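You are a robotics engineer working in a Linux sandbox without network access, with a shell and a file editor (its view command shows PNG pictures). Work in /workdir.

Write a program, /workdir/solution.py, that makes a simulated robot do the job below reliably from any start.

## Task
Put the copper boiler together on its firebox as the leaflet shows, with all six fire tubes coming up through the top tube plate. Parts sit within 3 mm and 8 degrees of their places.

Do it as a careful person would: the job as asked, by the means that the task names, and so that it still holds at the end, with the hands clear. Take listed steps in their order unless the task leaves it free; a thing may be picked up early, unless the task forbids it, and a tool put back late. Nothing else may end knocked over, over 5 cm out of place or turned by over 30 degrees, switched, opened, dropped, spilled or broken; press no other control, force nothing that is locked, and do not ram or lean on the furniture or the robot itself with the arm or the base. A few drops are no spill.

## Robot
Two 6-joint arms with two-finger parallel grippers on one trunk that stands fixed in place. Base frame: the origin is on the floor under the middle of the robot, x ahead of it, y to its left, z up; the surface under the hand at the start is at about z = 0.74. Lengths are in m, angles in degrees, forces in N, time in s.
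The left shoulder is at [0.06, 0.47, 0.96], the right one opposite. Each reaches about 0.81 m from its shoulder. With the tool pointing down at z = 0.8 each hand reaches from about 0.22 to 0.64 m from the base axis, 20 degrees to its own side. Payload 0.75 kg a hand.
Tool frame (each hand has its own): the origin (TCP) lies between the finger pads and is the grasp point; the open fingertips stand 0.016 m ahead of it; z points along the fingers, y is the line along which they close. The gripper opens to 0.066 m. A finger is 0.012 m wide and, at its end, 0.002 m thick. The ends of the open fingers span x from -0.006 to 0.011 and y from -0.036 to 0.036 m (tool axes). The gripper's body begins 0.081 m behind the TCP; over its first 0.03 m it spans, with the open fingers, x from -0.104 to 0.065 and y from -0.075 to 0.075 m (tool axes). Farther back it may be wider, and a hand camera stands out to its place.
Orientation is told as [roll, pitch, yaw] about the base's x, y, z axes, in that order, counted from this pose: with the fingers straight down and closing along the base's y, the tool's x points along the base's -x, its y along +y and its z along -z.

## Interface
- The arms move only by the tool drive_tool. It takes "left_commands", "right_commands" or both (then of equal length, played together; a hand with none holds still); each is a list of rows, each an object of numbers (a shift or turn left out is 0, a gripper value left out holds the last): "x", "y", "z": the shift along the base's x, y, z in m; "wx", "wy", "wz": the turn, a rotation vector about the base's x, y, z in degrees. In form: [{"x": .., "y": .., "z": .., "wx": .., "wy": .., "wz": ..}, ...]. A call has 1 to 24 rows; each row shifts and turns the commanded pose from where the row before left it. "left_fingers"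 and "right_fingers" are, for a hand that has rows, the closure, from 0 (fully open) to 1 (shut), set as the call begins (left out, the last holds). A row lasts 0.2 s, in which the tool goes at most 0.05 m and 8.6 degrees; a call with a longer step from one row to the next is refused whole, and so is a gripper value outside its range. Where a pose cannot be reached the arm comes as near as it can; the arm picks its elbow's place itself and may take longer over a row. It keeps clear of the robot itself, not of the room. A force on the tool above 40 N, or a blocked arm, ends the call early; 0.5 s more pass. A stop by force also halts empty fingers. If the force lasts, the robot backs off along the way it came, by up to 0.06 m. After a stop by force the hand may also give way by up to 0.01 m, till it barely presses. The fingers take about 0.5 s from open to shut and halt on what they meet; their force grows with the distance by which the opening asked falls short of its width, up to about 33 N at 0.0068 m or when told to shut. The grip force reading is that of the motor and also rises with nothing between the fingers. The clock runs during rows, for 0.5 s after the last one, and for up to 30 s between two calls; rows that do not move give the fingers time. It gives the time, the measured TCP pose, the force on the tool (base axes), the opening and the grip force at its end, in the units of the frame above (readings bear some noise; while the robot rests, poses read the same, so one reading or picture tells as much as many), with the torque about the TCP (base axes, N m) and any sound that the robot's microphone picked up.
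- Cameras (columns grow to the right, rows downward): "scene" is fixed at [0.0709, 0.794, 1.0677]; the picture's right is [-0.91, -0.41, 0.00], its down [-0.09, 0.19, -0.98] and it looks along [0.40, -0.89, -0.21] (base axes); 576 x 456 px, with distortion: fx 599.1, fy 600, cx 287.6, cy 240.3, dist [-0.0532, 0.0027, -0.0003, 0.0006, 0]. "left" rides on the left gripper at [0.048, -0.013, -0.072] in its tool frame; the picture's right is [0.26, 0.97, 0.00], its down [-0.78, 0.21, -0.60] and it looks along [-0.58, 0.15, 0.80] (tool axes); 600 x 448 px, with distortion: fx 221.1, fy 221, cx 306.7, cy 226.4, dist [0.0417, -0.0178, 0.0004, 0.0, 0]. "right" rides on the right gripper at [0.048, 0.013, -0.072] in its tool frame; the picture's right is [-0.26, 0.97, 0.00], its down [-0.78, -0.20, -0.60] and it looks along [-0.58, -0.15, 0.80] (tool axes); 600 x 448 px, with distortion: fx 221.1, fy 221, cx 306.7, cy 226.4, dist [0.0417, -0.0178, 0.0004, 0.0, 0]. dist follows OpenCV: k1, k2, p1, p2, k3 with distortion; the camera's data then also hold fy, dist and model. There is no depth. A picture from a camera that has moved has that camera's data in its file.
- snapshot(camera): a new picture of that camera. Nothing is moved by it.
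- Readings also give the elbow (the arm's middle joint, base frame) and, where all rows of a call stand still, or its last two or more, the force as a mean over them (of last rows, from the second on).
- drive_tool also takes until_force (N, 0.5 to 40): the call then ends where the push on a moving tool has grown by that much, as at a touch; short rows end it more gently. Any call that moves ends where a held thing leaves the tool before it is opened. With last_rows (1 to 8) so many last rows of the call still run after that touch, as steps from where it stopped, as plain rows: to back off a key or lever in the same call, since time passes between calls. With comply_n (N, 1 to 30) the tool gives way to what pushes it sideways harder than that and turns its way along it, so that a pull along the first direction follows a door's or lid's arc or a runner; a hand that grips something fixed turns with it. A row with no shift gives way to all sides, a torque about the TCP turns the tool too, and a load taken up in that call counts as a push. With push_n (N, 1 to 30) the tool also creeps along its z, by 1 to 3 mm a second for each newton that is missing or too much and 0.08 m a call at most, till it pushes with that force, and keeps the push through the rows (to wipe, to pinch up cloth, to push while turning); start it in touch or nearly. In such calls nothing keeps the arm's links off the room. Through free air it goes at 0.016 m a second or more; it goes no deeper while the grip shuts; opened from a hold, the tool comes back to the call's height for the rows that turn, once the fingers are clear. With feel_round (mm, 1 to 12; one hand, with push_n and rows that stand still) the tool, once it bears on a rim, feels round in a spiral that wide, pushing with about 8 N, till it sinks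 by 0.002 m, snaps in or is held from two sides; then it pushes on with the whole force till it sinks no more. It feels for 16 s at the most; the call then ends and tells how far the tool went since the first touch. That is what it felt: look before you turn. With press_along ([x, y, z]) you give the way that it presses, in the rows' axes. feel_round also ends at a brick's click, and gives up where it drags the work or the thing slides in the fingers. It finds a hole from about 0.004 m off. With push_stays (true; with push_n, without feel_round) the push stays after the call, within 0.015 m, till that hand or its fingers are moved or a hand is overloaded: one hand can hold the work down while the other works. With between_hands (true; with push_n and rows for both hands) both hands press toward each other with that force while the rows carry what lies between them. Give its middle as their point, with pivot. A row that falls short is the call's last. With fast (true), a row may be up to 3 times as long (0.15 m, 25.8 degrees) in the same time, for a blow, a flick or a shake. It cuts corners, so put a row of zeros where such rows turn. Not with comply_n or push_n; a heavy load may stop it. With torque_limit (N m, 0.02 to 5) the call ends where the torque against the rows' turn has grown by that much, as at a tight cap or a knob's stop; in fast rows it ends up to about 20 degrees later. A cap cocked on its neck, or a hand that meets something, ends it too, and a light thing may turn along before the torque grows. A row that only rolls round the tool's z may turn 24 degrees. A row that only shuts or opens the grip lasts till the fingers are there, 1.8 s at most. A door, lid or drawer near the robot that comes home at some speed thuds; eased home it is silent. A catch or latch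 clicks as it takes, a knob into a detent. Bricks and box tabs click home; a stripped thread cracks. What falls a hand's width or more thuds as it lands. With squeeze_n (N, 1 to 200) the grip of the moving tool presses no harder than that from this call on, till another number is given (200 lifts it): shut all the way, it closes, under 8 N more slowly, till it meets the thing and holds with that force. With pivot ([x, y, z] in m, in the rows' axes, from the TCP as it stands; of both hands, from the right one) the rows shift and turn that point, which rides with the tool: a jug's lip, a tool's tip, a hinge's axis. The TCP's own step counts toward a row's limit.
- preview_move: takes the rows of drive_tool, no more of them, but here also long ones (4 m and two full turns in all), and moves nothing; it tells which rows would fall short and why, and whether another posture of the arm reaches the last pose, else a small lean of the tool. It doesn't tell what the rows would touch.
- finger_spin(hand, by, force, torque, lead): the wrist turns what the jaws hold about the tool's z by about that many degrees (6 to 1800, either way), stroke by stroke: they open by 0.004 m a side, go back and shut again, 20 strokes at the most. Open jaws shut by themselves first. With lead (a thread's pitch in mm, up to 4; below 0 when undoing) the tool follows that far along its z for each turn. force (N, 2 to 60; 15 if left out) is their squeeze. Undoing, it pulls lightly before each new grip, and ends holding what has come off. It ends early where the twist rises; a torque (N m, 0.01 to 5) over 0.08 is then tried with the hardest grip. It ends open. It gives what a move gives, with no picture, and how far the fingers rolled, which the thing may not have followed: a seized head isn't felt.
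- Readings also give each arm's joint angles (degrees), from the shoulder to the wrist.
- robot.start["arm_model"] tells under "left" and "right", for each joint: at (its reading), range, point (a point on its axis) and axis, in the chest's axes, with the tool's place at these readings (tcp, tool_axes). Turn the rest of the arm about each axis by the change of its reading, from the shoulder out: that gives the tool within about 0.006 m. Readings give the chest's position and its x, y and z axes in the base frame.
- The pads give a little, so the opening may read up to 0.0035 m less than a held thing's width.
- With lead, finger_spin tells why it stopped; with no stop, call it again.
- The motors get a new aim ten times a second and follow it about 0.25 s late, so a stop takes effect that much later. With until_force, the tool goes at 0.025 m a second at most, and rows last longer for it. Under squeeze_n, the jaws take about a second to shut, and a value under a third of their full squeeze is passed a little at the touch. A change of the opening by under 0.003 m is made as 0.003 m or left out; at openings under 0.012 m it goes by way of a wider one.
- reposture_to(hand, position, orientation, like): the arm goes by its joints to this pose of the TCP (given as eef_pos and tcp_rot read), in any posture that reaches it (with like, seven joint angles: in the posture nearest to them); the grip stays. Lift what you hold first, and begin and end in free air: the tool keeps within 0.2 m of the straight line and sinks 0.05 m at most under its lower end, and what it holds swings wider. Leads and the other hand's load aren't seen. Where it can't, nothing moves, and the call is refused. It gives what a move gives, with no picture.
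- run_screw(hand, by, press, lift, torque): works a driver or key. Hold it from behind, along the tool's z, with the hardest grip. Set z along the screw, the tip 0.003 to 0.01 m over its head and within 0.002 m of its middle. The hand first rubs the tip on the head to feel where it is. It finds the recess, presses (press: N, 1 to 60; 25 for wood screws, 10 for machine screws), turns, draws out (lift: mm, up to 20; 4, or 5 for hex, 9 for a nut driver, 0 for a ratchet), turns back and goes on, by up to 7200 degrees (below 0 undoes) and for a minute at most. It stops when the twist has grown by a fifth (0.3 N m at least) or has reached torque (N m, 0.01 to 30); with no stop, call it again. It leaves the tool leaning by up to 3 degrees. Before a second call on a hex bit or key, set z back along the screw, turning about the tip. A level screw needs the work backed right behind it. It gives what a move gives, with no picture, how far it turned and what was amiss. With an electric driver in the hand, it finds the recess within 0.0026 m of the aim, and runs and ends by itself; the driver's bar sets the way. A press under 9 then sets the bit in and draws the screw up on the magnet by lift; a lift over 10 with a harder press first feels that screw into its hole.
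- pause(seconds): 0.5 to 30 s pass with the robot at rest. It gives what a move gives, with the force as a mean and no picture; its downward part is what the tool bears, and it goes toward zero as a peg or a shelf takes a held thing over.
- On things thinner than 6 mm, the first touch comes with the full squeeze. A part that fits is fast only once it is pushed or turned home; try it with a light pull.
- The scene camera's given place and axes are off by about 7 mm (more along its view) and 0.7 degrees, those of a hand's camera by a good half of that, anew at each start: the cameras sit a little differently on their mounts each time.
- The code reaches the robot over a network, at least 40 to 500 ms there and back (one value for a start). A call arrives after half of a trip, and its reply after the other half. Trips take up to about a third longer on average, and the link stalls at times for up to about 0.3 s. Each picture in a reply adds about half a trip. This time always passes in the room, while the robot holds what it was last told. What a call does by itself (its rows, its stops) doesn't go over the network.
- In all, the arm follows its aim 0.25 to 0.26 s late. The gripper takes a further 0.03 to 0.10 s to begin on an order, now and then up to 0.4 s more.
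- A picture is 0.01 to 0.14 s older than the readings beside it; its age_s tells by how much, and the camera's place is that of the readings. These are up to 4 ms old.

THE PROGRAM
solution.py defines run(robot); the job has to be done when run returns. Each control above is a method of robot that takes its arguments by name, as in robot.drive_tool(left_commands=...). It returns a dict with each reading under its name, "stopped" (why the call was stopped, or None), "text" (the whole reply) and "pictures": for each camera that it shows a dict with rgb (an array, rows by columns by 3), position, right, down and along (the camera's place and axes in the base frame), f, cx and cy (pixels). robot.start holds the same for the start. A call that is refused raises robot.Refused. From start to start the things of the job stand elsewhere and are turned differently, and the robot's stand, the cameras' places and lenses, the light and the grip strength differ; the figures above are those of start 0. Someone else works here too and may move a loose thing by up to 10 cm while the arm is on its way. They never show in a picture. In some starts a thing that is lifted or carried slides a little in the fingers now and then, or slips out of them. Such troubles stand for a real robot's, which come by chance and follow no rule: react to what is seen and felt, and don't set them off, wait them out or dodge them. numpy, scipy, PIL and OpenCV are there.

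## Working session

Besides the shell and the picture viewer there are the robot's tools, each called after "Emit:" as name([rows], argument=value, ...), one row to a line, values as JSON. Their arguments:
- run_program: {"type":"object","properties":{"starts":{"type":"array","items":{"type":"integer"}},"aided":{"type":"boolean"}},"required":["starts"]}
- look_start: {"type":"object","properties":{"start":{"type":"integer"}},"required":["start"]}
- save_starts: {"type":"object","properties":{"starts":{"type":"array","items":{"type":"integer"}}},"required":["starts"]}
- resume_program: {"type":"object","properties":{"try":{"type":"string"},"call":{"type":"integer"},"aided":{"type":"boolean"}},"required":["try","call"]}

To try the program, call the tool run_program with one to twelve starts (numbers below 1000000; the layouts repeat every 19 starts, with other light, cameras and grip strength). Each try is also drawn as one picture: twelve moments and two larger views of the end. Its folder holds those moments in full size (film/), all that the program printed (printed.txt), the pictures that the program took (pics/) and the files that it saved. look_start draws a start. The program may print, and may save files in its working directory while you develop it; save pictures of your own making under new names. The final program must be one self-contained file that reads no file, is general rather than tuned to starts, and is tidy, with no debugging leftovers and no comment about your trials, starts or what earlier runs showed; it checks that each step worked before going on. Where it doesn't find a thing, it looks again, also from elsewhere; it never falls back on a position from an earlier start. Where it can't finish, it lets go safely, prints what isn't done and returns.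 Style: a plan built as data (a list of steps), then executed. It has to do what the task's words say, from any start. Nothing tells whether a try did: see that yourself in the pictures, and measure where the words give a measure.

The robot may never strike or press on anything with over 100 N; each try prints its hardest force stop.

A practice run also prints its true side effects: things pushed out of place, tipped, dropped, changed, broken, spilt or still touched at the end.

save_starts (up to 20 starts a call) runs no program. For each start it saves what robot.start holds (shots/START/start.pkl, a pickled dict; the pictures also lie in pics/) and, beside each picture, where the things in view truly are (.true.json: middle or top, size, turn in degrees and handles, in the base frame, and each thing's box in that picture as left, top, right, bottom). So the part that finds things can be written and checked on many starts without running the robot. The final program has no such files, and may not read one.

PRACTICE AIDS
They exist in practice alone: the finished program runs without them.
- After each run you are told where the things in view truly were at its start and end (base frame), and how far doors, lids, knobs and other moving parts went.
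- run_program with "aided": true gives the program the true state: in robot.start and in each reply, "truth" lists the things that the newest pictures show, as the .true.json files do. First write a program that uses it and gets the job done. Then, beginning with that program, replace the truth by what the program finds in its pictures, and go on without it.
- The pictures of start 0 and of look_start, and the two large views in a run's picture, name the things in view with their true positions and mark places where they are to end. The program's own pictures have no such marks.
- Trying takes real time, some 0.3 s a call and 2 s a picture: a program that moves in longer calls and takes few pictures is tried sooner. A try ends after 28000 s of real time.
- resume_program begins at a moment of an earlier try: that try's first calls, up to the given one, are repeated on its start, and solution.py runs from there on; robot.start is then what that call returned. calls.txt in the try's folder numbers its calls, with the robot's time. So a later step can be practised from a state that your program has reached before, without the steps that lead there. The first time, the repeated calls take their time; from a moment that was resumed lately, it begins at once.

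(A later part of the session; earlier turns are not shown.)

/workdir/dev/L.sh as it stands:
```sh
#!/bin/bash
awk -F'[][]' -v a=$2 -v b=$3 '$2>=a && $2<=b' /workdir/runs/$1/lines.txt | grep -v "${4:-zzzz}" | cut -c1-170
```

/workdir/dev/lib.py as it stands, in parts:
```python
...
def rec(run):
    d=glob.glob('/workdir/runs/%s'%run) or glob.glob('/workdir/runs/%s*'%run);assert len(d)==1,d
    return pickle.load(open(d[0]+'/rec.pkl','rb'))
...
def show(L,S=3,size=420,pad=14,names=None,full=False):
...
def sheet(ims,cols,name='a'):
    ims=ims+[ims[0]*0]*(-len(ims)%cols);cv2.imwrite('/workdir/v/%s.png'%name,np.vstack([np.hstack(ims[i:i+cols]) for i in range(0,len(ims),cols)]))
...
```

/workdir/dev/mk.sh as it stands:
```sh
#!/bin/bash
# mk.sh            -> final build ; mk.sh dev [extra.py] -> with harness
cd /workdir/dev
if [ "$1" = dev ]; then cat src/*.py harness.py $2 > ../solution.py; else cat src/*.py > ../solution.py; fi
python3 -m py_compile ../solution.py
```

```bash
cd /workdir; cat dev/src/7_eyes.py; cat dev/harness.py; sed -n 1,45p dev/src/8_job.py; cat dev/ed.py
```

```text
# ---------------------------------------------------------------- finding things and checking them

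LOOKOUTS = [(x, side * y) for x, y in ((-60, 280), (40, 280), (-110, 130), (40, 60), (-150, 380),
                                       (60, 420)) for side in (1, -1)]


class Eyes:
    """Takes the cameras to where they see things, and keeps the world in step with the pictures."""

    def __init__(self, rig, planner):
        self.rig, self.world, self.planner = rig, rig.world, planner
        self.numbers = itertools.count(1)

    def jolt(self, name):
        """The covariance of what may have happened to a thing unnoticed."""
        kind = self.rig.kinds[name]
        spin = 4 * bool(kind.period)
        if name in self.rig.held.values():
            pads = inv(self.world.local[name]) @ pose(PAD)
            sliding = about(kind.grip * Z, (0, 0, 4), (0, 0, spin))
            return about(pads, (2, .5, 2), (1, 8, 1)) + sliding
        if kind is FIREBOX:
            return about(0 * Z, (4, 4, 0), (0, 0, 3))
        return about(kind.shape.middle, (4, 4, 2), (3, 3, spin))

    def look(self, hands, *names):
        """Takes pictures. Tells of each thing whether it is there, or None if it is hidden."""
        rig, seen = self.rig, {}
        for hand in hands:
            rig.snap(hand)
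        stack = [name for name in rig.kinds if rig.is_mounted(name) and rig.kinds[name] is not TUBE]
        landmarks = ["firebox", "racks"] + [name for name in stack if name not in names]
        for name in dict.fromkeys(landmarks + list(names)):
            if name in rig.kinds and ("firebox" in rig.kinds or not rig.is_mounted(name)):
                if name != "racks" and not rig.is_mounted(name):
                    jolt = self.jolt(name)
                    if any(rig.has_shifted(name, hand, jolt) for hand in hands):
                        self.world.loosen(name, jolt)
                verdicts = [rig.see(name, hand) for hand in hands]
                seen[name] = any(verdicts) or (False if False in verdicts else None)
        return [seen.get(name) for name in names]

    def watch_from(self, hand, viewpoints):
        """Moves a free hand to the first of these (cost, pose)s that it has a way to."""
        if self.rig.opening[hand] < FULL_OPENING - 5:
            self.rig.grip(hand, FULL_OPENING)
        poses = [T for _, T in itertools.islice(viewpoints, 5)]
        for T, direct in [(T, True) for T in poses] + [(T, False) for T in poses[:2]]:
            try:
                if self.planner.travel(hand, T, direct):
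                    return True
            except NoWay:
                self.planner.park(hand)
        return False

    def face(self, hand, target, distance, tilt, turn=0, name=None):
        """Points a hand's camera at a place, or at a thing there, with the other hand parked."""
        rig, planner = self.rig, self.planner
        planner.park(OTHER[hand])
        azimuth = heading(hand, target) + turn * DEG
        viewpoints = planner.viewpoints(hand, target, distance, tilt * DEG, azimuth)
        if name:
            others = rig.bodies(without=[hand, name])
            viewpoints = planner.sharpest(hand, viewpoints, [rig.body(name)], others)
        return self.watch_from(hand, viewpoints)

    def nearer_hand(self, point):
        return "left" if point[1] > WORKPLACE[1] else "right"

    def closeups(self, name):
        """Takes a camera to one good view of a thing after another, and names its hand."""
        target = carry(self.world.pose(name), self.rig.kinds[name].shape.middle)
        near = self.nearer_hand(target)
        for hand, tilt, turn in ((near, 25, 0), (near, 45, 40), (OTHER[near], 45, -35)):
            if self.face(hand, target, 220, tilt, turn * SIDE[hand], name):
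                yield hand

    def is_there(self, name):
        """Looks at a thing from close by, and from elsewhere while it is not plainly seen."""
        return any(self.look([hand], name)[0] and (name == "firebox" or self.rig.shows(name, hand))
                   for hand in self.closeups(name))

    def check_on(self, names, hands):
        """Forgets those things that neither these hands' pictures nor closer ones show."""
        self.look(hands, *names)
        unsure = [name for name in names if not any(self.rig.shows(name, hand) for hand in hands)]
        for name in unsure:
            if not self.is_there(name):
                del self.rig.kinds[name]

    def lookouts(self):
        """Names the hands as they stand, then takes one to one lookout after another."""
        yield from HANDS
        for x, y in LOOKOUTS:
            middle = self.world.pose("racks") if "racks" in self.rig.kinds else pose(WORKPLACE)
            target = carry(middle, (x, y, 0))
            if self.face(self.nearer_hand(target), target, 320, 0):
                yield self.nearer_hand(target)

    def search(self, kind):
        """Finds one more thing of this kind."""
        name = kind.label if kind is FIREBOX else f"{kind.label} #{next(self.numbers)}"
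        for hand in self.lookouts():
            self.look([hand])
            if self.rig.find(name, kind, hand):
                self.world.loosen(name, self.jolt(name))
                if "racks" not in self.rig.kinds or self.is_there(name):
                    return name
                del self.rig.kinds[name]
        raise Trouble(f"the {kind.label} can't be found")

    def find_kit(self):
        """Finds the firebox, the racks beside it and the tubes in them."""
        rig = self.rig
        for hand in HANDS:
            rig.snap(hand)
            rig.see_fingers(hand)
        self.search(FIREBOX)
        rig.put("racks", RACKS, "firebox", pose(), about(0 * Z, (10, 10, .2), (.05, .05, 3)))
        self.world.attach("racks", None)
        self.world.attach("firebox", "racks")
        self.look(HANDS)
        for slot in RACK_SLOTS:
            rig.put(f"{TUBE.label} #{next(self.numbers)}", TUBE, "racks", pose(slot),
                    about(0 * Z, .4, (.7, .7, 0)))

    def calibrate(self):
        """Looks at the kit from several postures, which shows each arm's flaws."""
        rig = self.rig
        names = unsure = [name for name, kind in rig.kinds.items() if kind.grip]
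        for hand in HANDS:
            for distance, tilt, turn in ((250, 10, 0), (200, 45, 20), (170, 20, -25)):
                if self.face(hand, carry(self.world.pose("firebox"), 50 * Z), distance, tilt, turn):
                    self.look([hand], *names)
                    rig.see_fingers(hand)
                    unsure = [name for name in unsure if not rig.shows(name, hand)]
        self.check_on([name for name in unsure if rig.kinds[name] is TUBE], ())


# ================= DEV HARNESS =================
import pickle, copy, traceback, time
np.set_printoptions(precision=1, suppress=True, linewidth=200, sign=' ', floatmode='fixed')
REC = dict(looks=[], moves=[], calls=[], lines=[], marks={})
KINDS = {k.label: k for k in (RACKS, FIREBOX, TUBE, SHELL, PLATE, HOOD, FUNNEL)}
class Spy:
    def __init__(s, robot): s.r = robot; s.start = robot.start; s.Refused = robot.Refused; s.truth = {}; s.n = 0
    def __getattr__(s, k):
        def f(**a):
            r = getattr(s.r, k)(**a); s.n += 1
            if r.get('truth'): s.truth = r['truth']
            if k != 'snapshot':
                REC['calls'].append((s.n, k, a, {x: y for x, y in r.items() if x != 'pictures'}))
                for l in r['text'].split('\n'):
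                    if 'stops so far' not in l and any(w in l for w in ('reach', 'stop', 'sound', 'short', 'heard', 'left the', 'clear of')): say('!!', l[:160], loud=True)
            return r
        return f
def say(*a, loud=False):
    t = '[%d] ' % SPY.n + ' '.join(('%.1f' % x if isinstance(x, float) else str(x)) for x in a); t = t.replace('True', 'T').replace('False', 'F').replace('None', '-'); REC['lines'].append(t)
    if LOUD or loud: _print(t)
_print = print
def print(*a):
    say(*a, loud=True)
    import sys
    if sys.exc_info()[0] and not isinstance(sys.exc_info()[1], Trouble): _print('BUG', traceback.format_exc()[-700:])
def wrap(cls, name, before=None, after=None):
    f = getattr(cls, name)
    def g(s, *a, **k):
        before and before(s, *a, **k); r = f(s, *a, **k); after and after(s, r, *a, **k); return r
    setattr(cls, name, g)
def _pic(s, p, hand):
    REC['looks'].append(dict(n=SPY.n, hand=hand, pic={**p, 'rgb': cv2.imencode('.jpg', p['rgb'], [cv2.IMWRITE_JPEG_QUALITY, 100, cv2.IMWRITE_JPEG_SAMPLING_FACTOR, cv2.IMWRITE_JPEG_SAMPLING_FACTOR_444])[1]}, world={k: (v.astype(np.float32) if k == 'cov' else copy.deepcopy(v)) for k, v in s.world.__dict__.items()}, opening=dict(s.opening), held=dict(s.held), names={n: k.label for n, k in s.kinds.items()}, truth=SPY.truth, seen=[]))
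wrap(Rig, 'picture', after=_pic)
def _cmp(s, m, name, hand, doubt=0):
    T = s.world.relative(name, hand + ' camera')[0]
    [L for L in REC['looks'][-4:] if L['hand'] == hand][-1]['seen'].append((name, m and round(float(m.quality), 2), m and m.count, T @ twisted(m.twist) if m else T, np.ndim(doubt) > 0))
wrap(Rig, 'compare', after=_cmp)
def _d0(s, hand, path, free=True): REC['moves'].append(dict(n=SPY.n, hand=hand, q0=s.world.joints[hand].copy(), path=np.array(path), lag=s.lag[hand].copy(), free=free, held=s.held[hand]))
def _d1(s, r, hand, path, free=True): REC['moves'][-1]['q1'] = s.world.joints[hand].copy()
wrap(Rig, 'drive', _d0, _d1)
def _do(s, step, tried):
    st = lambda o, skip: copy.deepcopy({k: v for k, v in o.__dict__.items() if k not in skip})
    REC['marks'][SPY.n] = dict(world=st(s.world, ()), rig=st(s.rig, ('robot', 'world', 'kinds', 'views', 'reply')), kinds={n: k.label for n, k in s.rig.kinds.items()}, fitted=dict(s.fitted)); say('STEP', step.label); s.step = step
wrap(Job, 'do', _do)
def foot(s, name): return s.world.relative(name, 'firebox')[0][:3, 3] - s.step.seat * (1, 1, 0)
def qs(k): return ' | '.join(L['hand'][0] + ' ' + ' '.join('%s%s' % (x[0][:5] + x[0][-1] + '*' * x[4] + ':', x[1] and '%.2f/%d' % x[1:3]) for x in {y[0]: y for y in L['seen']}.values()) for L in REC['looks'][-k:])
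wrap(Eyes, 'look', after=lambda s, r, hands, *a: say('  look', qs(len(hands))))
wrap(Job, 'take', lambda s, g: say('take', g.name, g.hand, 'lean %.0f' % (np.arccos(-g.tool[2, 2]) / DEG)))
wrap(Rig, 'hold', lambda s, h, n: say('hold', s.opening[h], carry(s.world.relative(h + ' tool', n)[0], PAD)))
wrap(Job, 'watch', lambda s, h: say('at', foot(s, s.rig.held[h])), lambda s, r, h: say('seen', foot(s, s.rig.held[h])))
wrap(Job, 'stroke', after=lambda s, r, h, t, rim, d: say('stroke', d, foot(s, s.rig.held[h]), s.rig.reply[h + '_contact_force']))
wrap(Job, 'lower', after=lambda s, r, h, t, st: say('lower', r, foot(s, s.rig.held[h])))
wrap(Job, 'is_seated', after=lambda s, r, n, st, se: say('seated', r, foot(s, n)))
wrap(Planner, 'route', after=lambda s, r, h, g: say('route', h, r and len(r)))
wrap(Rig, 'has_shifted', after=lambda s, r, n, h, j: r and say('  JOLT', n, h, [x[1] for x in [L for L in REC['looks'][-4:] if L['hand'] == h][-1]['seen'][-2:]]))
wrap(Rig, 'find', after=lambda s, r, n, k, c: say('find', n, c, r, *((carry(s.world.pose(n), k.shape.middle), 'tilt %.0f' % (np.arccos(s.world.pose(n)[2, 2]) / DEG)) if r else ())))
wrap(Eyes, 'is_there', after=lambda s, r, n: say('is_there', n, r))
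def restore(job, run, n):
    import glob
    m = pickle.load(open(glob.glob('/workdir/runs/%s*/rec.pkl' % run)[0], 'rb'))['marks'][n]; SPY.n = n
    job.world.__dict__.update(m['world']); job.rig.__dict__.update(m['rig']); job.rig.kinds.update({n: KINDS[l] for n, l in m['kinds'].items()}); job.fitted.update(m['fitted'])
    job.eyes.numbers = itertools.count(100); job.rig.take_in(SPY.pause(seconds=.5))
    for h in HANDS: job.rig.snap(h)
def run(robot):
    global SPY
    SPY = Spy(robot); t0 = time.time(); job = Job(SPY)
    try:
        MAIN(job)
    except Exception:
        _print(traceback.format_exc()[-900:])
    finally:
        REC['world'] = job.world.__dict__; REC['kinds'] = {n: k.label for n, k in job.rig.kinds.items()}
        _print('calls', SPY.n, 'strokes', sum('stroke' in l for l in REC['lines']), 'cpu %.0f' % time.process_time())
        pickle.dump(REC, open('rec.pkl', 'wb')); open('lines.txt', 'w').write('\n'.join(REC['lines']) + '\n')
LOUD = False
MAIN = Job.run


# ---------------------------------------------------------------- the job

TRIES = 6
# Where a part is aimed, from its seat, in one stroke after another.
AIMS = [(0, 0), (0, 0), (0, 0), (.8, 0), (-.8, 0), (0, .8), (0, -.8), (0, 0), (0, 0), (0, 0)]
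HOVER = 6       # the height over a rim from which a stroke begins
ENTERED = 3.5   # how far under a rim a part has surely gone in


def spin_of(T):
    return np.arctan2(T[1, 0] - T[0, 1], T[0, 0] + T[1, 1])


class Job:
    """Carries out the plan."""

    def __init__(self, robot):
        self.rig = Rig(robot)
        self.world, self.planner = self.rig.world, Planner(self.rig)
        self.eyes = Eyes(self.rig, self.planner)
        self.fitted = {"firebox": "firebox"}    # what each finished step has put in, by its label

    def loose_parts(self, kind=None):
        return [name for name, other in self.rig.kinds.items()
                if other.grip and name not in self.fitted.values() and kind in (None, other)]

    def find_parts(self):
        """Searches for the parts that the open steps need and whose places are unknown."""
        for kind in (SHELL, FUNNEL, PLATE, HOOD, TUBE):
            needed = sum(step.kind is kind and step.label not in self.fitted for step in PLAN)
            while len(self.loose_parts(kind)) < needed:
                self.eyes.search(kind)

    # ------------------------------------------------------------ taking a part

    def reach(self, hand, goal, tolerance):
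        for _ in range(3):
            if norm(between(self.rig.tool(hand), goal)[0]) > tolerance:
                self.rig.glide(hand, goal)

    def take(self, grasp):
        """Closes in on a part under the hand's own camera, grips it and lifts it a little."""
        rig, hand, name = self.rig, grasp.hand, grasp.name
def sub(f,a,b,n=1):
    import glob
    f=glob.glob('/workdir/dev/src/%s_*'%f)[0] if len(str(f))==1 else '/workdir/dev/'+f
    s=open(f).read(); assert s.count(a)>=1,(f,a); assert n==0 or s.count(a)==n,(f,a,s.count(a)); open(f,'w').write(s.replace(a,b))
def cut(f,a,b,new):
    """replace from the start of a up to (not including) b"""
    import glob
    f=glob.glob('/workdir/dev/src/%s_*'%f)[0] if len(str(f))==1 else '/workdir/dev/'+f
    s=open(f).read(); assert s.count(a)==1,(f,a,s.count(a)); i=s.index(a); j=s.index(b,i+1) if b else len(s); open(f,'w').write(s[:i]+new+s[j:])
```

```bash
cd /workdir; cat dev/src/5_rig.py; dev/mk.sh dev
```

```text
# ---------------------------------------------------------------- moving and looking

class Trouble(Exception):
    """Something did not go as meant."""


class NoWay(Trouble):
    """An arm can't get to where it should."""


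PAD = np.array([3.5, 0, 6])                     # the middle of the pads in the tool frame
GIVE = np.array([0, .6, .4, 1.5, 1, 0])         # of the joints, in degrees per N m
STICKY = np.array([1, 1, 1, 0, 0, 0], bool)     # the joints that have play
MOST_SAG = 75                                   # of a laden, stretched arm under its command


def wide_opening(kind):
    return min(kind.width + 18, FULL_OPENING)


def free_opening(kind):
    """The opening that frees a part; between the tubes there is little room."""
    return kind.width + 6 if kind is TUBE else wide_opening(kind)


def orientation(angles):
    """The tool's turn for a roll, pitch and yaw as the robot tells them."""
    return pose(turn=Rotation.from_euler("xyz", angles, degrees=True).as_rotvec()) @ DOWN


def read_pose(reply, hand):
    return pose(np.multiply(reply[hand + "_eef_pos"], 1000)) @ orientation(reply[hand + "_tcp_rot"])


def read_joints(reply, hand):
    """The joint angles, made finer with the pose that is read beside them."""
    q = np.delete(reply[hand + "_joint angles"], 2) * DEG
    T, twists = forward(hand, q)
    weight = 1 / spread(.1, .04)
    rates = adjoint(pose(-T[:3, 3])) @ twists
    rows = np.vstack([rates * weight[:, None], np.eye(6) / (.035 * DEG)])
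    miss = np.concatenate(between(T, read_pose(reply, hand)))
    return q + least_squares(rows, np.r_[miss * weight, np.zeros(6)])


def camera_pose(picture):
    axes = np.array([picture[axis] for axis in ("right", "down", "along")]).T
    return pose(np.multiply(picture["position"], 1000), Rotation.from_matrix(axes).as_rotvec())


def usual_lag(hand, q, weight):
    """How far the command is ahead of each joint when that turns backward and forward."""
    elbow, wrist, tool = levers(hand, q)
    sag = np.array([0, .24 - .67 * elbow[1] - .46 * wrist[1] - 2.42 * tool[1],
                    -.52 + 1.5 * (tool[2] - wrist[2]), -3.6 * tool[3], -3.1 * tool[4], 0])
    play = np.array([.14, .63 + 1.17 * wrist[1], .36, .03, .05, .05])
    return (sag - weight * GIVE * tool + np.outer((-1, 1), play)) * DEG


class Rig:
    """The arms and the cameras. Leads the joints through their play and keeps the world true."""

    def __init__(self, robot):
        self.robot, self.reply, self.world = robot, robot.start, World()
        self.kinds = {}     # of the things whose places are known
        self.held = dict.fromkeys(HANDS)
        self.adrift = dict.fromkeys(HANDS, True)    # whether a hand's command is only guessed
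        self.lag = {hand: np.zeros((2, 6)) for hand in HANDS}
        self.command = {hand: read_pose(robot.start, hand) for hand in HANDS}
        self.opening, self.views, self.taken_at = {}, {}, {}
        for hand in HANDS:
            mount = inv(self.command[hand]) @ camera_pose(robot.start["pictures"][hand])
            self.world.add_arm(hand, read_joints(robot.start, hand), mount)
        self.take_in(robot.start)

    def call(self, control, **arguments):
        try:
            return getattr(self.robot, control)(**arguments)
        except self.robot.Refused as refusal:
            raise NoWay(f"the robot refused: {refusal}") from None

    def jump(self, hand, T):
        """Goes to a pose by the robot's own means, after which its command is known exactly."""
        angles = Rotation.from_matrix((T @ DOWN)[:3, :3]).as_euler("xyz", degrees=True)
        self.take_in(self.call("reposture_to", hand=hand, position=(T[:3, 3] / 1000).tolist(),
                               orientation=angles.tolist(),
                               like=np.insert(backward(hand, T) / DEG, 2, 0).tolist()))
        self.command[hand], self.adrift[hand] = T, False

    def rest(self):
        self.take_in(self.call("pause", seconds=1))

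    def take_in(self, reply):
        self.reply = reply
        for hand in HANDS:
            self.world.arm_moved(hand, read_joints(reply, hand))
            self.opening[hand] = 1000 * reply[hand + "_opening"]

    def send(self, hand, poses, **options):
        """Commands these tool poses, one a row where the step allows it."""
        rows = []
        for T in poses:
            shift, turn = between(self.command[hand], T)
            count = 1 + int(max(norm(shift) / 48, norm(turn) / (8.3 * DEG)))
            values = (np.r_[shift / 1000, turn / DEG] / count).tolist()
            rows += [(dict(zip(("x", "y", "z", "wx", "wy", "wz"), values)),
                      blend(self.command[hand], T, (i + 1) / count)) for i in range(count)]
            self.command[hand] = T
        for first in range(0, len(rows), 24):
            commands, aims = zip(*rows[first:first + 24])
            self.take_in(self.call("drive_tool", **{hand + "_commands": list(commands)}, **options))
            self.check_move(hand, aims[-1])

    def check_move(self, hand, aim):
        """Makes sure that the last move got to its aim, with the hand's load."""
        reply, part = self.reply, self.held[hand]
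        if reply["stopped"]:
            self.command[hand], self.adrift[hand] = read_pose(reply, hand), True
            raise Trouble(f"the {hand} arm was stopped ({reply['stopped']})")
        shift, turn = between(read_pose(reply, hand), aim)
        astray = norm(shift) > MOST_SAG or norm(turn) > 10 * DEG
        if astray or any("out of reach" in key for key in reply):
            self.command[hand] = self.command_for(hand, self.world.joints[hand], 0)
            self.adrift[hand] = True
            raise NoWay(f"the {hand} arm fell short of its aim")
        if part and not self.feels(hand, self.kinds[part]):
            raise Trouble(f"the {self.kinds[part].label} has left the fingers")

    def command_for(self, hand, q, way):
        """The command that brings the joints to q turning these ways, or leaves them there."""
        weight = self.kinds[self.held[hand]].weight if self.held[hand] else 0
        back, ahead = usual_lag(hand, q, weight) + self.lag[hand]
        return forward(hand, q + (ahead + back) / 2 + way * (ahead - back) / 2)[0]

    def drive(self, hand, path, free=True):
        """Leads the joints along a path, then eases the command so that they stay.

        In free air, what the joints miss their aim by corrects their lag.
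        """
        path = np.vstack([self.world.joints[hand], path])
        ways = np.sign(np.diff(path, axis=0)) * (abs(np.diff(path, axis=0)) > .004 * DEG)
        poses = [self.command_for(hand, q, way) for q, way in zip(path[1:], ways)]
        self.send(hand, poses + poses[-1:] * 3 + [self.command_for(hand, path[-1], 0)])
        if free:
            miss = np.clip(path[-1] - self.world.joints[hand], -DEG, DEG)
            share = np.where(STICKY, abs(ways[-1]) * (.3 + .15 * np.outer((-1, 1), ways[-1])), .2)
            self.lag[hand] += share * miss

    def line(self, hand, start, goal, step):
        """The joint path of a straight move of the tool, or None."""
        shift, turn = between(start, goal)
        count = 1 + int((norm(shift) + 200 * norm(turn)) / step)
        path = [self.world.joints_for(hand, blend(start, goal, (i + 1) / count))
                for i in range(count)]
        low, high = LOWEST - 6 * DEG, HIGHEST + 3 * DEG
        if any(q is None or (q < low).any() or (q > high).any() for q in path):
            return None
        return path

    def glide(self, hand, goal, step=8, free=True):
        path = self.line(hand, self.tool(hand), goal, step)
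        if path is None:
            raise NoWay(f"the {hand} arm can't reach its aim")
        self.drive(hand, path, free)

    def grip(self, hand, opening):
        self.send(hand, [self.command[hand]] * 3,
                  **{hand + "_fingers": float(np.clip(1 - opening / FULL_OPENING, 0, 1))})

    def feels(self, hand, kind):
        return abs(self.opening[hand] - kind.width + 1) < 4

    def hold(self, hand, name):
        """Notes a grip: the pads centre a part and set its axis square to their closing."""
        world, kind = self.world, self.kinds[name]
        by_foot = world.relative(hand + " tool", name)[0][2, 3] < kind.shape.middle[2]
        world.attach(name, hand + " tool", upended(kind) if kind.reversible and by_foot else pose())
        world.load_changed(hand, max(.3, kind.weight / 2))
        self.held[hand], self.taken_at[hand] = name, world.relative(name, "racks")[0]
        pads = inv(world.local[name]) @ pose(PAD)
        world.loosen(name, about(pads, (.5, 2, .5), (2, 2, 2 * bool(kind.period))))
        T, H = world.relative(name, hand + " tool")
        closing, point = T[1, :3], carry(inv(T), PAD)[2] * Z
        rows = np.array([np.r_[closing, np.cross(point, closing)] / .25,
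                         np.r_[0, 0, 0, np.cross(Z, closing)] / (.7 * DEG)])
        misses = -np.array([carry(T, point)[1] / .25, closing[2] / (.7 * DEG)])
        world.correct(rows @ H, np.eye(2), misses)

    def release(self, hand, opening):
        name, self.held[hand] = self.held[hand], None
        self.world.attach(name, "racks")
        self.world.loosen(name, about(self.kinds[name].shape.middle, 2, 2))
        self.world.load_changed(hand, 0)
        self.grip(hand, opening)

    def tool(self, hand):
        return self.world.pose(hand + " tool")

    def picture(self, hand):
        return self.call("snapshot", camera=hand)["pictures"][hand]

    def snap(self, hand):
        self.views[hand] = View(self.picture(hand))

    def put(self, name, kind, parent, local, cov):
        self.world.put(name, parent, local, np.zeros(6))
        self.world.loosen(name, cov)
        self.kinds[name] = kind

    def body(self, name):
        return self.kinds[name].shape, self.world.pose(name)

    def is_mounted(self, name):
        return self.world.parent[name] == "firebox"

    def bodies(self, without=()):
        """The known things and the hands, as (shape, pose)."""
        bodies = [self.body(name) for name in self.kinds
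                  if name not in without and ("firebox" in self.kinds or not self.is_mounted(name))]
        bodies.append((PLATFORM, pose()))
        if "racks" in self.kinds and "board" not in without:
            bodies.append((SURROUNDINGS, self.world.pose("racks")))
        return bodies + [body for hand in HANDS if hand not in without for body in self.arm(hand)]

    def arm(self, hand, T=None):
        """The bodies of an arm as it stands, or with its tool at T."""
        return arm_at(hand, self.tool(hand) if T is None else T, self.opening[hand])

    def laden_arm(self, hand, T):
        """The bodies of an arm and of what it holds, with its tool at T."""
        part = self.held[hand]
        load = [(self.kinds[part].shape, T @ self.world.local[part])] if part else []
        return self.arm(hand, T) + load

    def take_match(self, name, hand, found):
        T, H = self.world.relative(name, hand + " camera")
        middle = carry(T, self.kinds[name].shape.middle if name in self.kinds else PAD)
        sight = pose(middle, unit(np.cross(Z, middle)) * angle_between(Z, middle))
        noise = adjoint(inv(T) @ sight) * PICTURE_NOISE * np.repeat((norm(middle), 1), 3)
        soften = inv(np.eye(6) + found.information @ noise @ noise.T)
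        self.world.correct(H, soften @ found.information, soften @ found.pull)

    def see_fingers(self, hand):
        """Measures how the camera sits over the fingers."""
        view, marks = self.views[hand], Edges(*finger_marks(self.opening[hand]))
        T, H = self.world.relative(hand + " tool", hand + " camera")
        found = match(view, T, H @ self.world.cov @ H.T,
                      lambda at: keep(marks, view.shows(carry(at, marks.points))))
        if found and found.quality > .7:
            self.take_match(hand + " tool", hand, found)

    def seen_from(self, hand, without=()):
        to_camera = inv(self.world.pose(hand + " camera"))
        return [(shape, to_camera @ at) for shape, at in self.bodies(without)]

    def compare(self, name, hand, doubt=0):
        """Matches a known thing to a hand's last picture, allowing it this much more covariance."""
        T, H = self.world.relative(name, hand + " camera")
        view, others = self.views[hand], self.seen_from(hand, without=[name])
        return match(view, T, H @ self.world.cov @ H.T + doubt,
                     lambda at: outline(view, self.kinds[name].shape, at, others))

    def has_shifted(self, name, hand, jolt):
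        """Whether the picture fits clearly better if the thing had a shift of this covariance."""
        found = self.compare(name, hand)
        if found is None or found.quality > .92:
            return False
        shifted = self.compare(name, hand, jolt)
        return bool(shifted and shifted.quality > max(found.quality + .08, .6)
                    and shifted.count > .6 * found.count)

    def see(self, name, hand):
        """Updates the world from one thing in a picture: True if it is there, None if hidden."""
        found = self.compare(name, hand)
        if found and found.quality > .55:
            self.take_match(name, hand, found)
            return True
        return False if found and found.count > 18 else None

    def shows(self, name, hand):
        """Whether a hand's last picture leaves no doubt that a thing is there."""
        T = self.world.relative(name, hand + " camera")[0]
        return is_convincing(self.views[hand], self.kinds[name].shape, T, self.compare(name, hand))

    def find(self, name, kind, hand):
        """Searches a hand's last picture for a thing whose place is unknown, and enters it."""
        view, part = self.views[hand], kind is not FIREBOX
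        parent = "racks" if "racks" in self.kinds else None
        floor = pose(part * TABLE / 2 * Z) if parent else pose(WORKPLACE)
        surface = self.world.relative(parent, hand + " camera")[0] @ floor
        known, solid = self.seen_from(hand), self.seen_from(hand, without=HANDS)
        for rests in resting_poses(kind):
            options = []
            for at in sweep(view, surface, kind.shape, rests, known):
                T, level = surface @ at, inv(at) @ pose(carry(at, kind.shape.middle))
                cov = (about(level, (4, 4, 6), (7, 7, 8)) if part else
                       about(level, (8, 8, 12), (3, 3, 7)))
                found = match(view, T, cov, lambda here: outline(view, kind.shape, here, known))
                there = T @ twisted(found.twist) if found else T
                if (is_convincing(view, kind.shape, there, found)
                        and gap([(kind.shape, there)], solid) > -10):
                    options.append((-found.quality, found, at, level))
            if options:
                _, found, at, level = min(options, key=by_cost)
                self.put(name, kind, parent, floor @ at,
                         about(level, (30, 30, 6), (9, 9, 15)) if part else
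                         about(level, (50, 50, .3 if parent else 3), (.05, .05, 15)))
                self.take_match(name, hand, found)
                return True
        return False
```

Emit:
run_program(starts=[104], aided=true)

```text
start 104: the program ran to its end; ended at 1272 s after 552 calls; force stops 0; side effects: none; picture: runs/025_start104/film.png
truly, at the start (base frame, m): copper fire tube middle [0.321, 0.102, 0.795], turned -90.0 degrees; copper fire tube middle [0.321, -0.168, 0.795], turned -90.0 degrees; copper fire tube middle [0.355, 0.102, 0.795], turned -90.0 degrees; copper fire tube middle [0.355, -0.168, 0.795], turned -90.0 degrees; copper fire tube middle [0.389, 0.102, 0.795], turned -90.0 degrees; copper fire tube middle [0.389, -0.168, 0.795], turned -90.0 degrees; copper boiler shell middle [0.389, 0.275, 0.794], turned 93.0 degrees; top tube plate middle [0.323, -0.297, 0.762], turned 178.0 degrees; black smoke hood middle [0.429, -0.334, 0.769], turned -24.0 degrees; brass topped funnel pipe middle [0.322, 0.243, 0.781], turned -26.0 degrees; boiler firebox middle [0.385, -0.033, 0.784], turned -90.0 degrees; boiler kit board middle [0.335, -0.033, 0.754], turned -90.0 degrees; boiler leaflet middle [0.593, -0.016, 0.873], turned -90.0 degrees
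truly, at the end (base frame, m): copper fire tube middle [0.321, 0.102, 0.795], turned -90.0 degrees; copper fire tube middle [0.359, -0.244, 0.791], turned -91.0 degrees; copper fire tube middle [0.337, 0.204, 0.754], turned -130.0 degrees; copper fire tube middle [0.46, -0.014, 0.761], turned 66.0 degrees; copper fire tube middle [0.405, 0.067, 0.791], turned -101.0 degrees; copper fire tube middle [0.469, -0.084, 0.753], turned 139.0 degrees; copper boiler shell middle [0.389, 0.275, 0.794], turned 93.0 degrees; top tube plate middle [0.323, -0.297, 0.762], turned 178.0 degrees; black smoke hood middle [0.429, -0.334, 0.769], turned -23.0 degrees; brass topped funnel pipe middle [0.322, 0.243, 0.781], turned -26.0 degrees; boiler firebox middle [0.385, -0.033, 0.784], turned -90.0 degrees; boiler kit board middle [0.335, -0.033, 0.754], turned -90.0 degrees
[101] fire tube 1: the firebox is not where it was.
[193] fire tube 1: the fire tube did not stay in its place.
[220] fire tube 1: the fire tube is not where it was.
[288] fire tube 1: the fire tube did not stay in its place.
[367] fire tube 1: the left arm can't reach its aim.
[541] fire tube 1: the fire tube does not go in.
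[552] Not done: fire tube 1, fire tube 2, fire tube 3, fire tube 4, fire tube 5, fire tube 6, shell, top tube plate, smoke hood, funnel
calls 552 strokes 24 cpu 136
```

```bash
cd /workdir; dev/L.sh 025_start104 0 200 route
```

```text
[6]   look l 
[6] find firebox left F
[7]   look r 
[7] find firebox right F
[10]   look l 
[10] find firebox left F
[13]   look r 
[13] find firebox right F
[16]   look l 
[16] find firebox left F
[19]   look r 
[19] find firebox right T [385.3 -37.7 784.4] tilt 0
[21]   look l firebx:0.77/13 rackss:0.88/16 | r firebx:0.97/252 rackss:0.90/61
[22]   look l firebx:- rackss:0.85/13
[22] find shell #7 left F
[23]   look r firebx:0.95/253 rackss:0.97/32
[23] find shell #7 right F
[26]   look l firebx:0.27/163 rackss:0.26/19
[26] find shell #7 left F
[29]   look r firebx:- rackss:1.00/28
[29] find shell #7 right F
[32]   look l firebx:- rackss:0.38/13
[32] find shell #7 left F
[35]   look r firebx:0.94/234 rackss:0.98/47
[35] find shell #7 right F
[38]   JOLT firebox left [0.67, 0.92]
[38]   look l firebx:0.92/108 rackss:0.39/33
[38] find shell #7 left T [ 365.8  310.3  788.2] tilt 2
[41]   JOLT firebox left [0.47, 0.67]
[41]   look l firebx:0.67/18 rackss:0.33/43 shell7:0.05/86
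[44]   look l firebx:- rackss:- shell7:0.96/84
[44] is_there shell #7 T
[45]   look l firebx:- rackss:-
[45] find funnel #8 left T [ 303.6  263.4  772.8] tilt 2
[47]   look l firebx:- rackss:0.46/13 funne8:0.88/65
[47] is_there funnel #8 T
[48]   look l firebx:- rackss:0.52/27
[48] find top tube plate #9 left F
[49]   look r firebx:- rackss:0.95/20
[49] find top tube plate #9 right T [ 307.8 -268.6  756.6] tilt 1
[52]   look r firebx:- rackss:1.00/24 top t9:0.74/138
[52] is_there top tube plate #9 T
[53]   look l firebx:- rackss:0.14/14
[53] find smoke hood #10 left F
[54]   look r firebx:- rackss:1.00/31
[54] find smoke hood #10 right F
[57]   look l firebx:0.31/157 rackss:0.49/35
[57] find smoke hood #10 left F
[60]   look r firebx:- rackss:1.00/27
[60] find smoke hood #10 right T [ 419.5 -294.0  763.2] tilt 1
[62]   JOLT firebox right [0.61, 0.82]
[62]   look r firebx:0.82/28 rackss:1.00/32 smoke0:1.00/52
[62] is_there smoke hood #10 T
[66]   JOLT fire tube #3 left [0.11, 0.63]
[66]   JOLT fire tube #6 left [0.0, 0.62]
[66]   look l firebx:0.11/239 rackss:0.17/18 fire 1:- fire 2:- fire 3:0.63/62 fire 4:- fire 5:- fire 6:0.62/63 shell7:- funne8:- top t9:- smoke0:0.23/40
[68]   JOLT fire tube #6 left [0.76, 0.88]
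[68]   JOLT top tube plate #9 left [0.14, 0.77]
[68]   look l firebx:0.14/242 rackss:0.30/64 fire 1:0.80/49 fire 2:0.79/29 fire 3:0.33/18 fire 4:0.14/21 fire 5:0.83/53 fire 6:0.88/57 shell7:- funne8:- top t9:0.77/135 s
[70]   JOLT fire tube #1 left [0.54, 0.62]
[70]   JOLT fire tube #2 left [0.0, 0.72]
[70]   look l firebx:0.15/229 rackss:0.26/23 fire 1:0.62/56 fire 2:0.72/43 fire 3:0.64/53 fire 4:- fire 5:- fire 6:- shell7:- funne8:- top t9:0.22/88 smoke0:0.10/69
[75]   JOLT fire tube #3 right [0.73, 0.98]
[75]   look r firebx:0.93/229 rackss:1.00/39 fire 1:- fire 2:- fire 3:0.98/55 fire 4:1.00/35 fire 5:- fire 6:0.95/39 shell7:0.0 funne8:- top t9:- smoke0:-
[77]   look r firebx:0.86/236 rackss:1.00/37 fire 1:- fire 2:- fire 3:- fire 4:0.94/35 fire 5:0.75/53 fire 6:0.65/43 shell7:0.0 funne8:0.0 top t9:- smoke0:-
[79]   JOLT fire tube #2 right [0.77, 0.95]
[79]   look r firebx:0.88/238 rackss:0.95/65 fire 1:- fire 2:0.95/44 fire 3:0.98/55 fire 4:0.95/43 fire 5:0.92/53 fire 6:0.95/43 shell7:0.0 funne8:- top t9:- smoke0:-
[79]   look l  | r  | l  | r  | l  | r  | l  | r  | l firebx:0.77/13 rackss:0.88/16 | r firebx:0.97/252 rackss:0.90/61 | l firebx:- rackss:0.85/13 | r firebx:0.95/253 rac
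[79] STEP fire tube 1
[83] take fire tube #6 left lean 20
[84]   JOLT firebox left [0.11, 0.91]
[84]   JOLT fire tube #6 left [0.0, 0.98]
[84]   look l firebx:0.91/147 rackss:0.28/58 fire 6:0.98/57
[86]   look l firebx:0.90/86 rackss:0.25/55 fire 6:0.98/57
[88]   look l firebx:0.86/57 rackss:0.20/49 fire 6:1.00/42
[91] hold 7.8 [ 0.9 -0.2 78.2]
[93]   look l firebx:0.79/132 rackss:0.30/63 fire 6:0.95/43
[96] at [ -1.3  -0.4 149.7]
[98]   JOLT firebox left [0.21, 0.7]
[98]   JOLT fire tube #6 right [0.0, 0.62]
[98]   look l firebx:0.70/185 rackss:0.19/26 fire 6:0.96/51 | r firebx:0.10/205 rackss:0.91/33 fire 6:0.0
[98] seen [ -5.9  10.4 149.2]
[99] at [-1.1  1.7 77.0]
[101]   JOLT fire tube #6 right [0.17, 0.71]
[101]   look l firebx:0.36/168 rackss:0.09/45 fire 6:0.97/30 | r firebx:0.04/216 rackss:0.91/32 fire 6:0.19/52
[101] fire tube 1: the firebox is not where it was.
[105]   look l firebx:0.29/177 rackss:0.11/45 fire 6:1.00/42
[115]   JOLT firebox left [0.0, 0.97]
[115]   JOLT fire tube #1 right [0.04, 1.0]
[115]   JOLT fire tube #4 left [0.0, 0.89]
[115]   JOLT funnel #8 left [0.16, 0.92]
[115]   JOLT top tube plate #9 right [0.05, 1.0]
[115]   look l firebx:0.97/35 rackss:0.19/48 fire 1:- fire 2:- fire 3:- fire 4:0.89/55 fire 5:0.0 fire 6:0.83/12 shell7:0.95/56 funne8:0.92/36 top t9:- smoke0:- | r fireb
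[118]   JOLT firebox right [0.55, 0.95]
[118]   look r firebx:0.95/244 rackss:0.96/45
[118] is_there firebox T
[123]   JOLT firebox left [0.7, 0.92]
[123]   look l firebx:0.92/198 rackss:0.23/56 fire 5:0.0
[126]   JOLT firebox left [0.44, 0.84]
[126]   JOLT fire tube #5 left [0.26, 0.94]
[126]   look l firebx:0.84/123 rackss:0.33/42 fire 5:0.94/31
[131]   JOLT firebox right [0.08, 0.89]
[131]   look r firebx:0.89/97 rackss:0.98/49 fire 5:0.23/52
[131] is_there fire tube #5 F
[135]   JOLT firebox left [0.5, 0.75]
[135]   look l firebx:0.75/28 rackss:0.24/45 fire 6:0.32/65
[138]   look l firebx:0.22/215 rackss:0.20/20 fire 6:0.07/70
[143]   look r firebx:- rackss:0.85/26 fire 6:0.04/68
[143] is_there fire tube #6 F
[144]   look l firebx:- rackss:0.75/12
[144] find fire tube #11 left T [ 289.8  236.9  785.3] tilt 16
[148]   look l firebx:1.00/35 rackss:0.36/42 fire 1:0.88/48
[148] is_there fire tube #11 T
[149]   look l firebx:0.84/45 rackss:0.31/42
[149] find fire tube #12 left T [ 364.2  108.7  787.2] tilt 3
[151]   JOLT firebox left [0.11, 0.93]
[151]   look l firebx:0.93/109 rackss:0.03/36 fire 2:0.97/66
[151] is_there fire tube #12 T
[151] STEP fire tube 1
[153] take fire tube #3 right lean 20
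[154]   JOLT firebox right [0.15, 0.95]
[154]   look r firebx:0.95/218 rackss:1.00/39 fire 3:1.00/51
[156]   look r firebx:0.88/220 rackss:1.00/24 fire 3:0.89/44
[158]   look r firebx:0.84/180 rackss:0.96/23 fire 3:0.98/42
[162] hold 7.8 [  1.0   0.3  78.9]
[164]   look r firebx:0.88/203 rackss:1.00/23 fire 3:0.98/49
[168] at [ -0.7  -0.2 149.9]
[170]   JOLT firebox left [0.12, 0.89]
[170]   look l firebx:0.89/248 rackss:0.28/65 fire 3:0.96/50 | r firebx:0.09/180 rackss:0.93/46 fire 3:0.93/55
[170] seen [-21.0   6.1 152.7]
[171] at [-2.2 -0.3 76.1]
[173]   JOLT firebox right [0.07, 0.8]
[173]   look l firebx:0.89/245 rackss:0.31/67 fire 3:0.94/47 | r firebx:0.07/168 rackss:0.90/40 fire 3:0.97/38
[173] seen [-3.5 -1.5 74.9]
[175] stroke 10 [-1.3 -1.5 60.5] [0.9, 2.3, -0.2]
[175] at [-1.3 -1.5 60.5]
[177]   JOLT firebox right [0.06, 0.82]
[177]   look l firebx:0.86/238 rackss:0.29/66 fire 3:1.00/36 | r firebx:0.07/166 rackss:0.90/41 fire 3:0.94/31
[177] seen [-1.9 -2.0 60.6]
[178] lower T [  1.0   1.6  60.9]
[182]   JOLT firebox right [0.07, 0.81]
[182]   look l firebx:0.84/237 rackss:0.30/66 fire 3:0.02/49 | r firebx:0.06/151 rackss:0.97/34 fire 3:0.0
[187]   JOLT firebox right [0.09, 0.95]
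[187]   look r firebx:0.95/194 rackss:0.96/52 fire 3:0.0
[189]   look r firebx:0.87/197 rackss:0.96/26 fire 3:0.18/49
[193]   JOLT firebox left [0.18, 0.95]
[193]   look l firebx:0.95/198 rackss:0.52/25 fire 3:0.15/41
[193] seated F [-0.0 -0.0 54.0]
[193] fire tube 1: the fire tube did not stay in its place.
[198]   JOLT firebox left [0.66, 0.97]
[198]   JOLT fire tube #11 left [0.52, 0.94]
[198]   JOLT fire tube #12 left [0.8, 1.0]
[198]   look l firebx:0.97/66 rackss:0.14/51 fire 1:- fire 2:- fire 3:- fire 4:0.95/56 shell7:0.98/52 funne8:0.87/38 top t9:- smoke0:- fire 1:0.94/54 fire 2:1.00/64 | r f
```

```bash
cd /workdir/dev; cat > z2.py <<'EOF'
from lib import *
R=rec(sys.argv[1]);a,b=int(sys.argv[2]),int(sys.argv[3])
Ls=[L for L in R['looks'] if a<=L['n']<=b]
sheet([show(L,S=2,size=500,full=True) for L in Ls],3)
EOF
python3 z2.py 025_start104 4 26; grep -n "OVERVIEW\|WORKPLACE" src/*.py | head -20
```

```text
src/2_shapes.py:170:WORKPLACE = np.array([400, 0, 749])     # around where the search begins
src/5_rig.py:291:        floor = pose(part * TABLE / 2 * Z) if parent else pose(WORKPLACE)
src/6_moves.py:43:OVERVIEW = {hand: pose((310, 220 * SIDE[hand] - 30, 1010)) @ facing(-SIDE[hand] * 45 * DEG, 0)
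src/6_moves.py:150:            among = lowest < WORKPLACE[2] + HEADROOM or gap(bodies, things) < 35
src/7_eyes.py:70:        return "left" if point[1] > WORKPLACE[1] else "right"
src/7_eyes.py:97:            middle = self.world.pose("racks") if "racks" in self.rig.kinds else pose(WORKPLACE)
src/8_job.py:242:            self.planner.travel(hand, OVERVIEW[hand])
src/8_job.py:253:            self.rig.jump(hand, OVERVIEW[hand])
```

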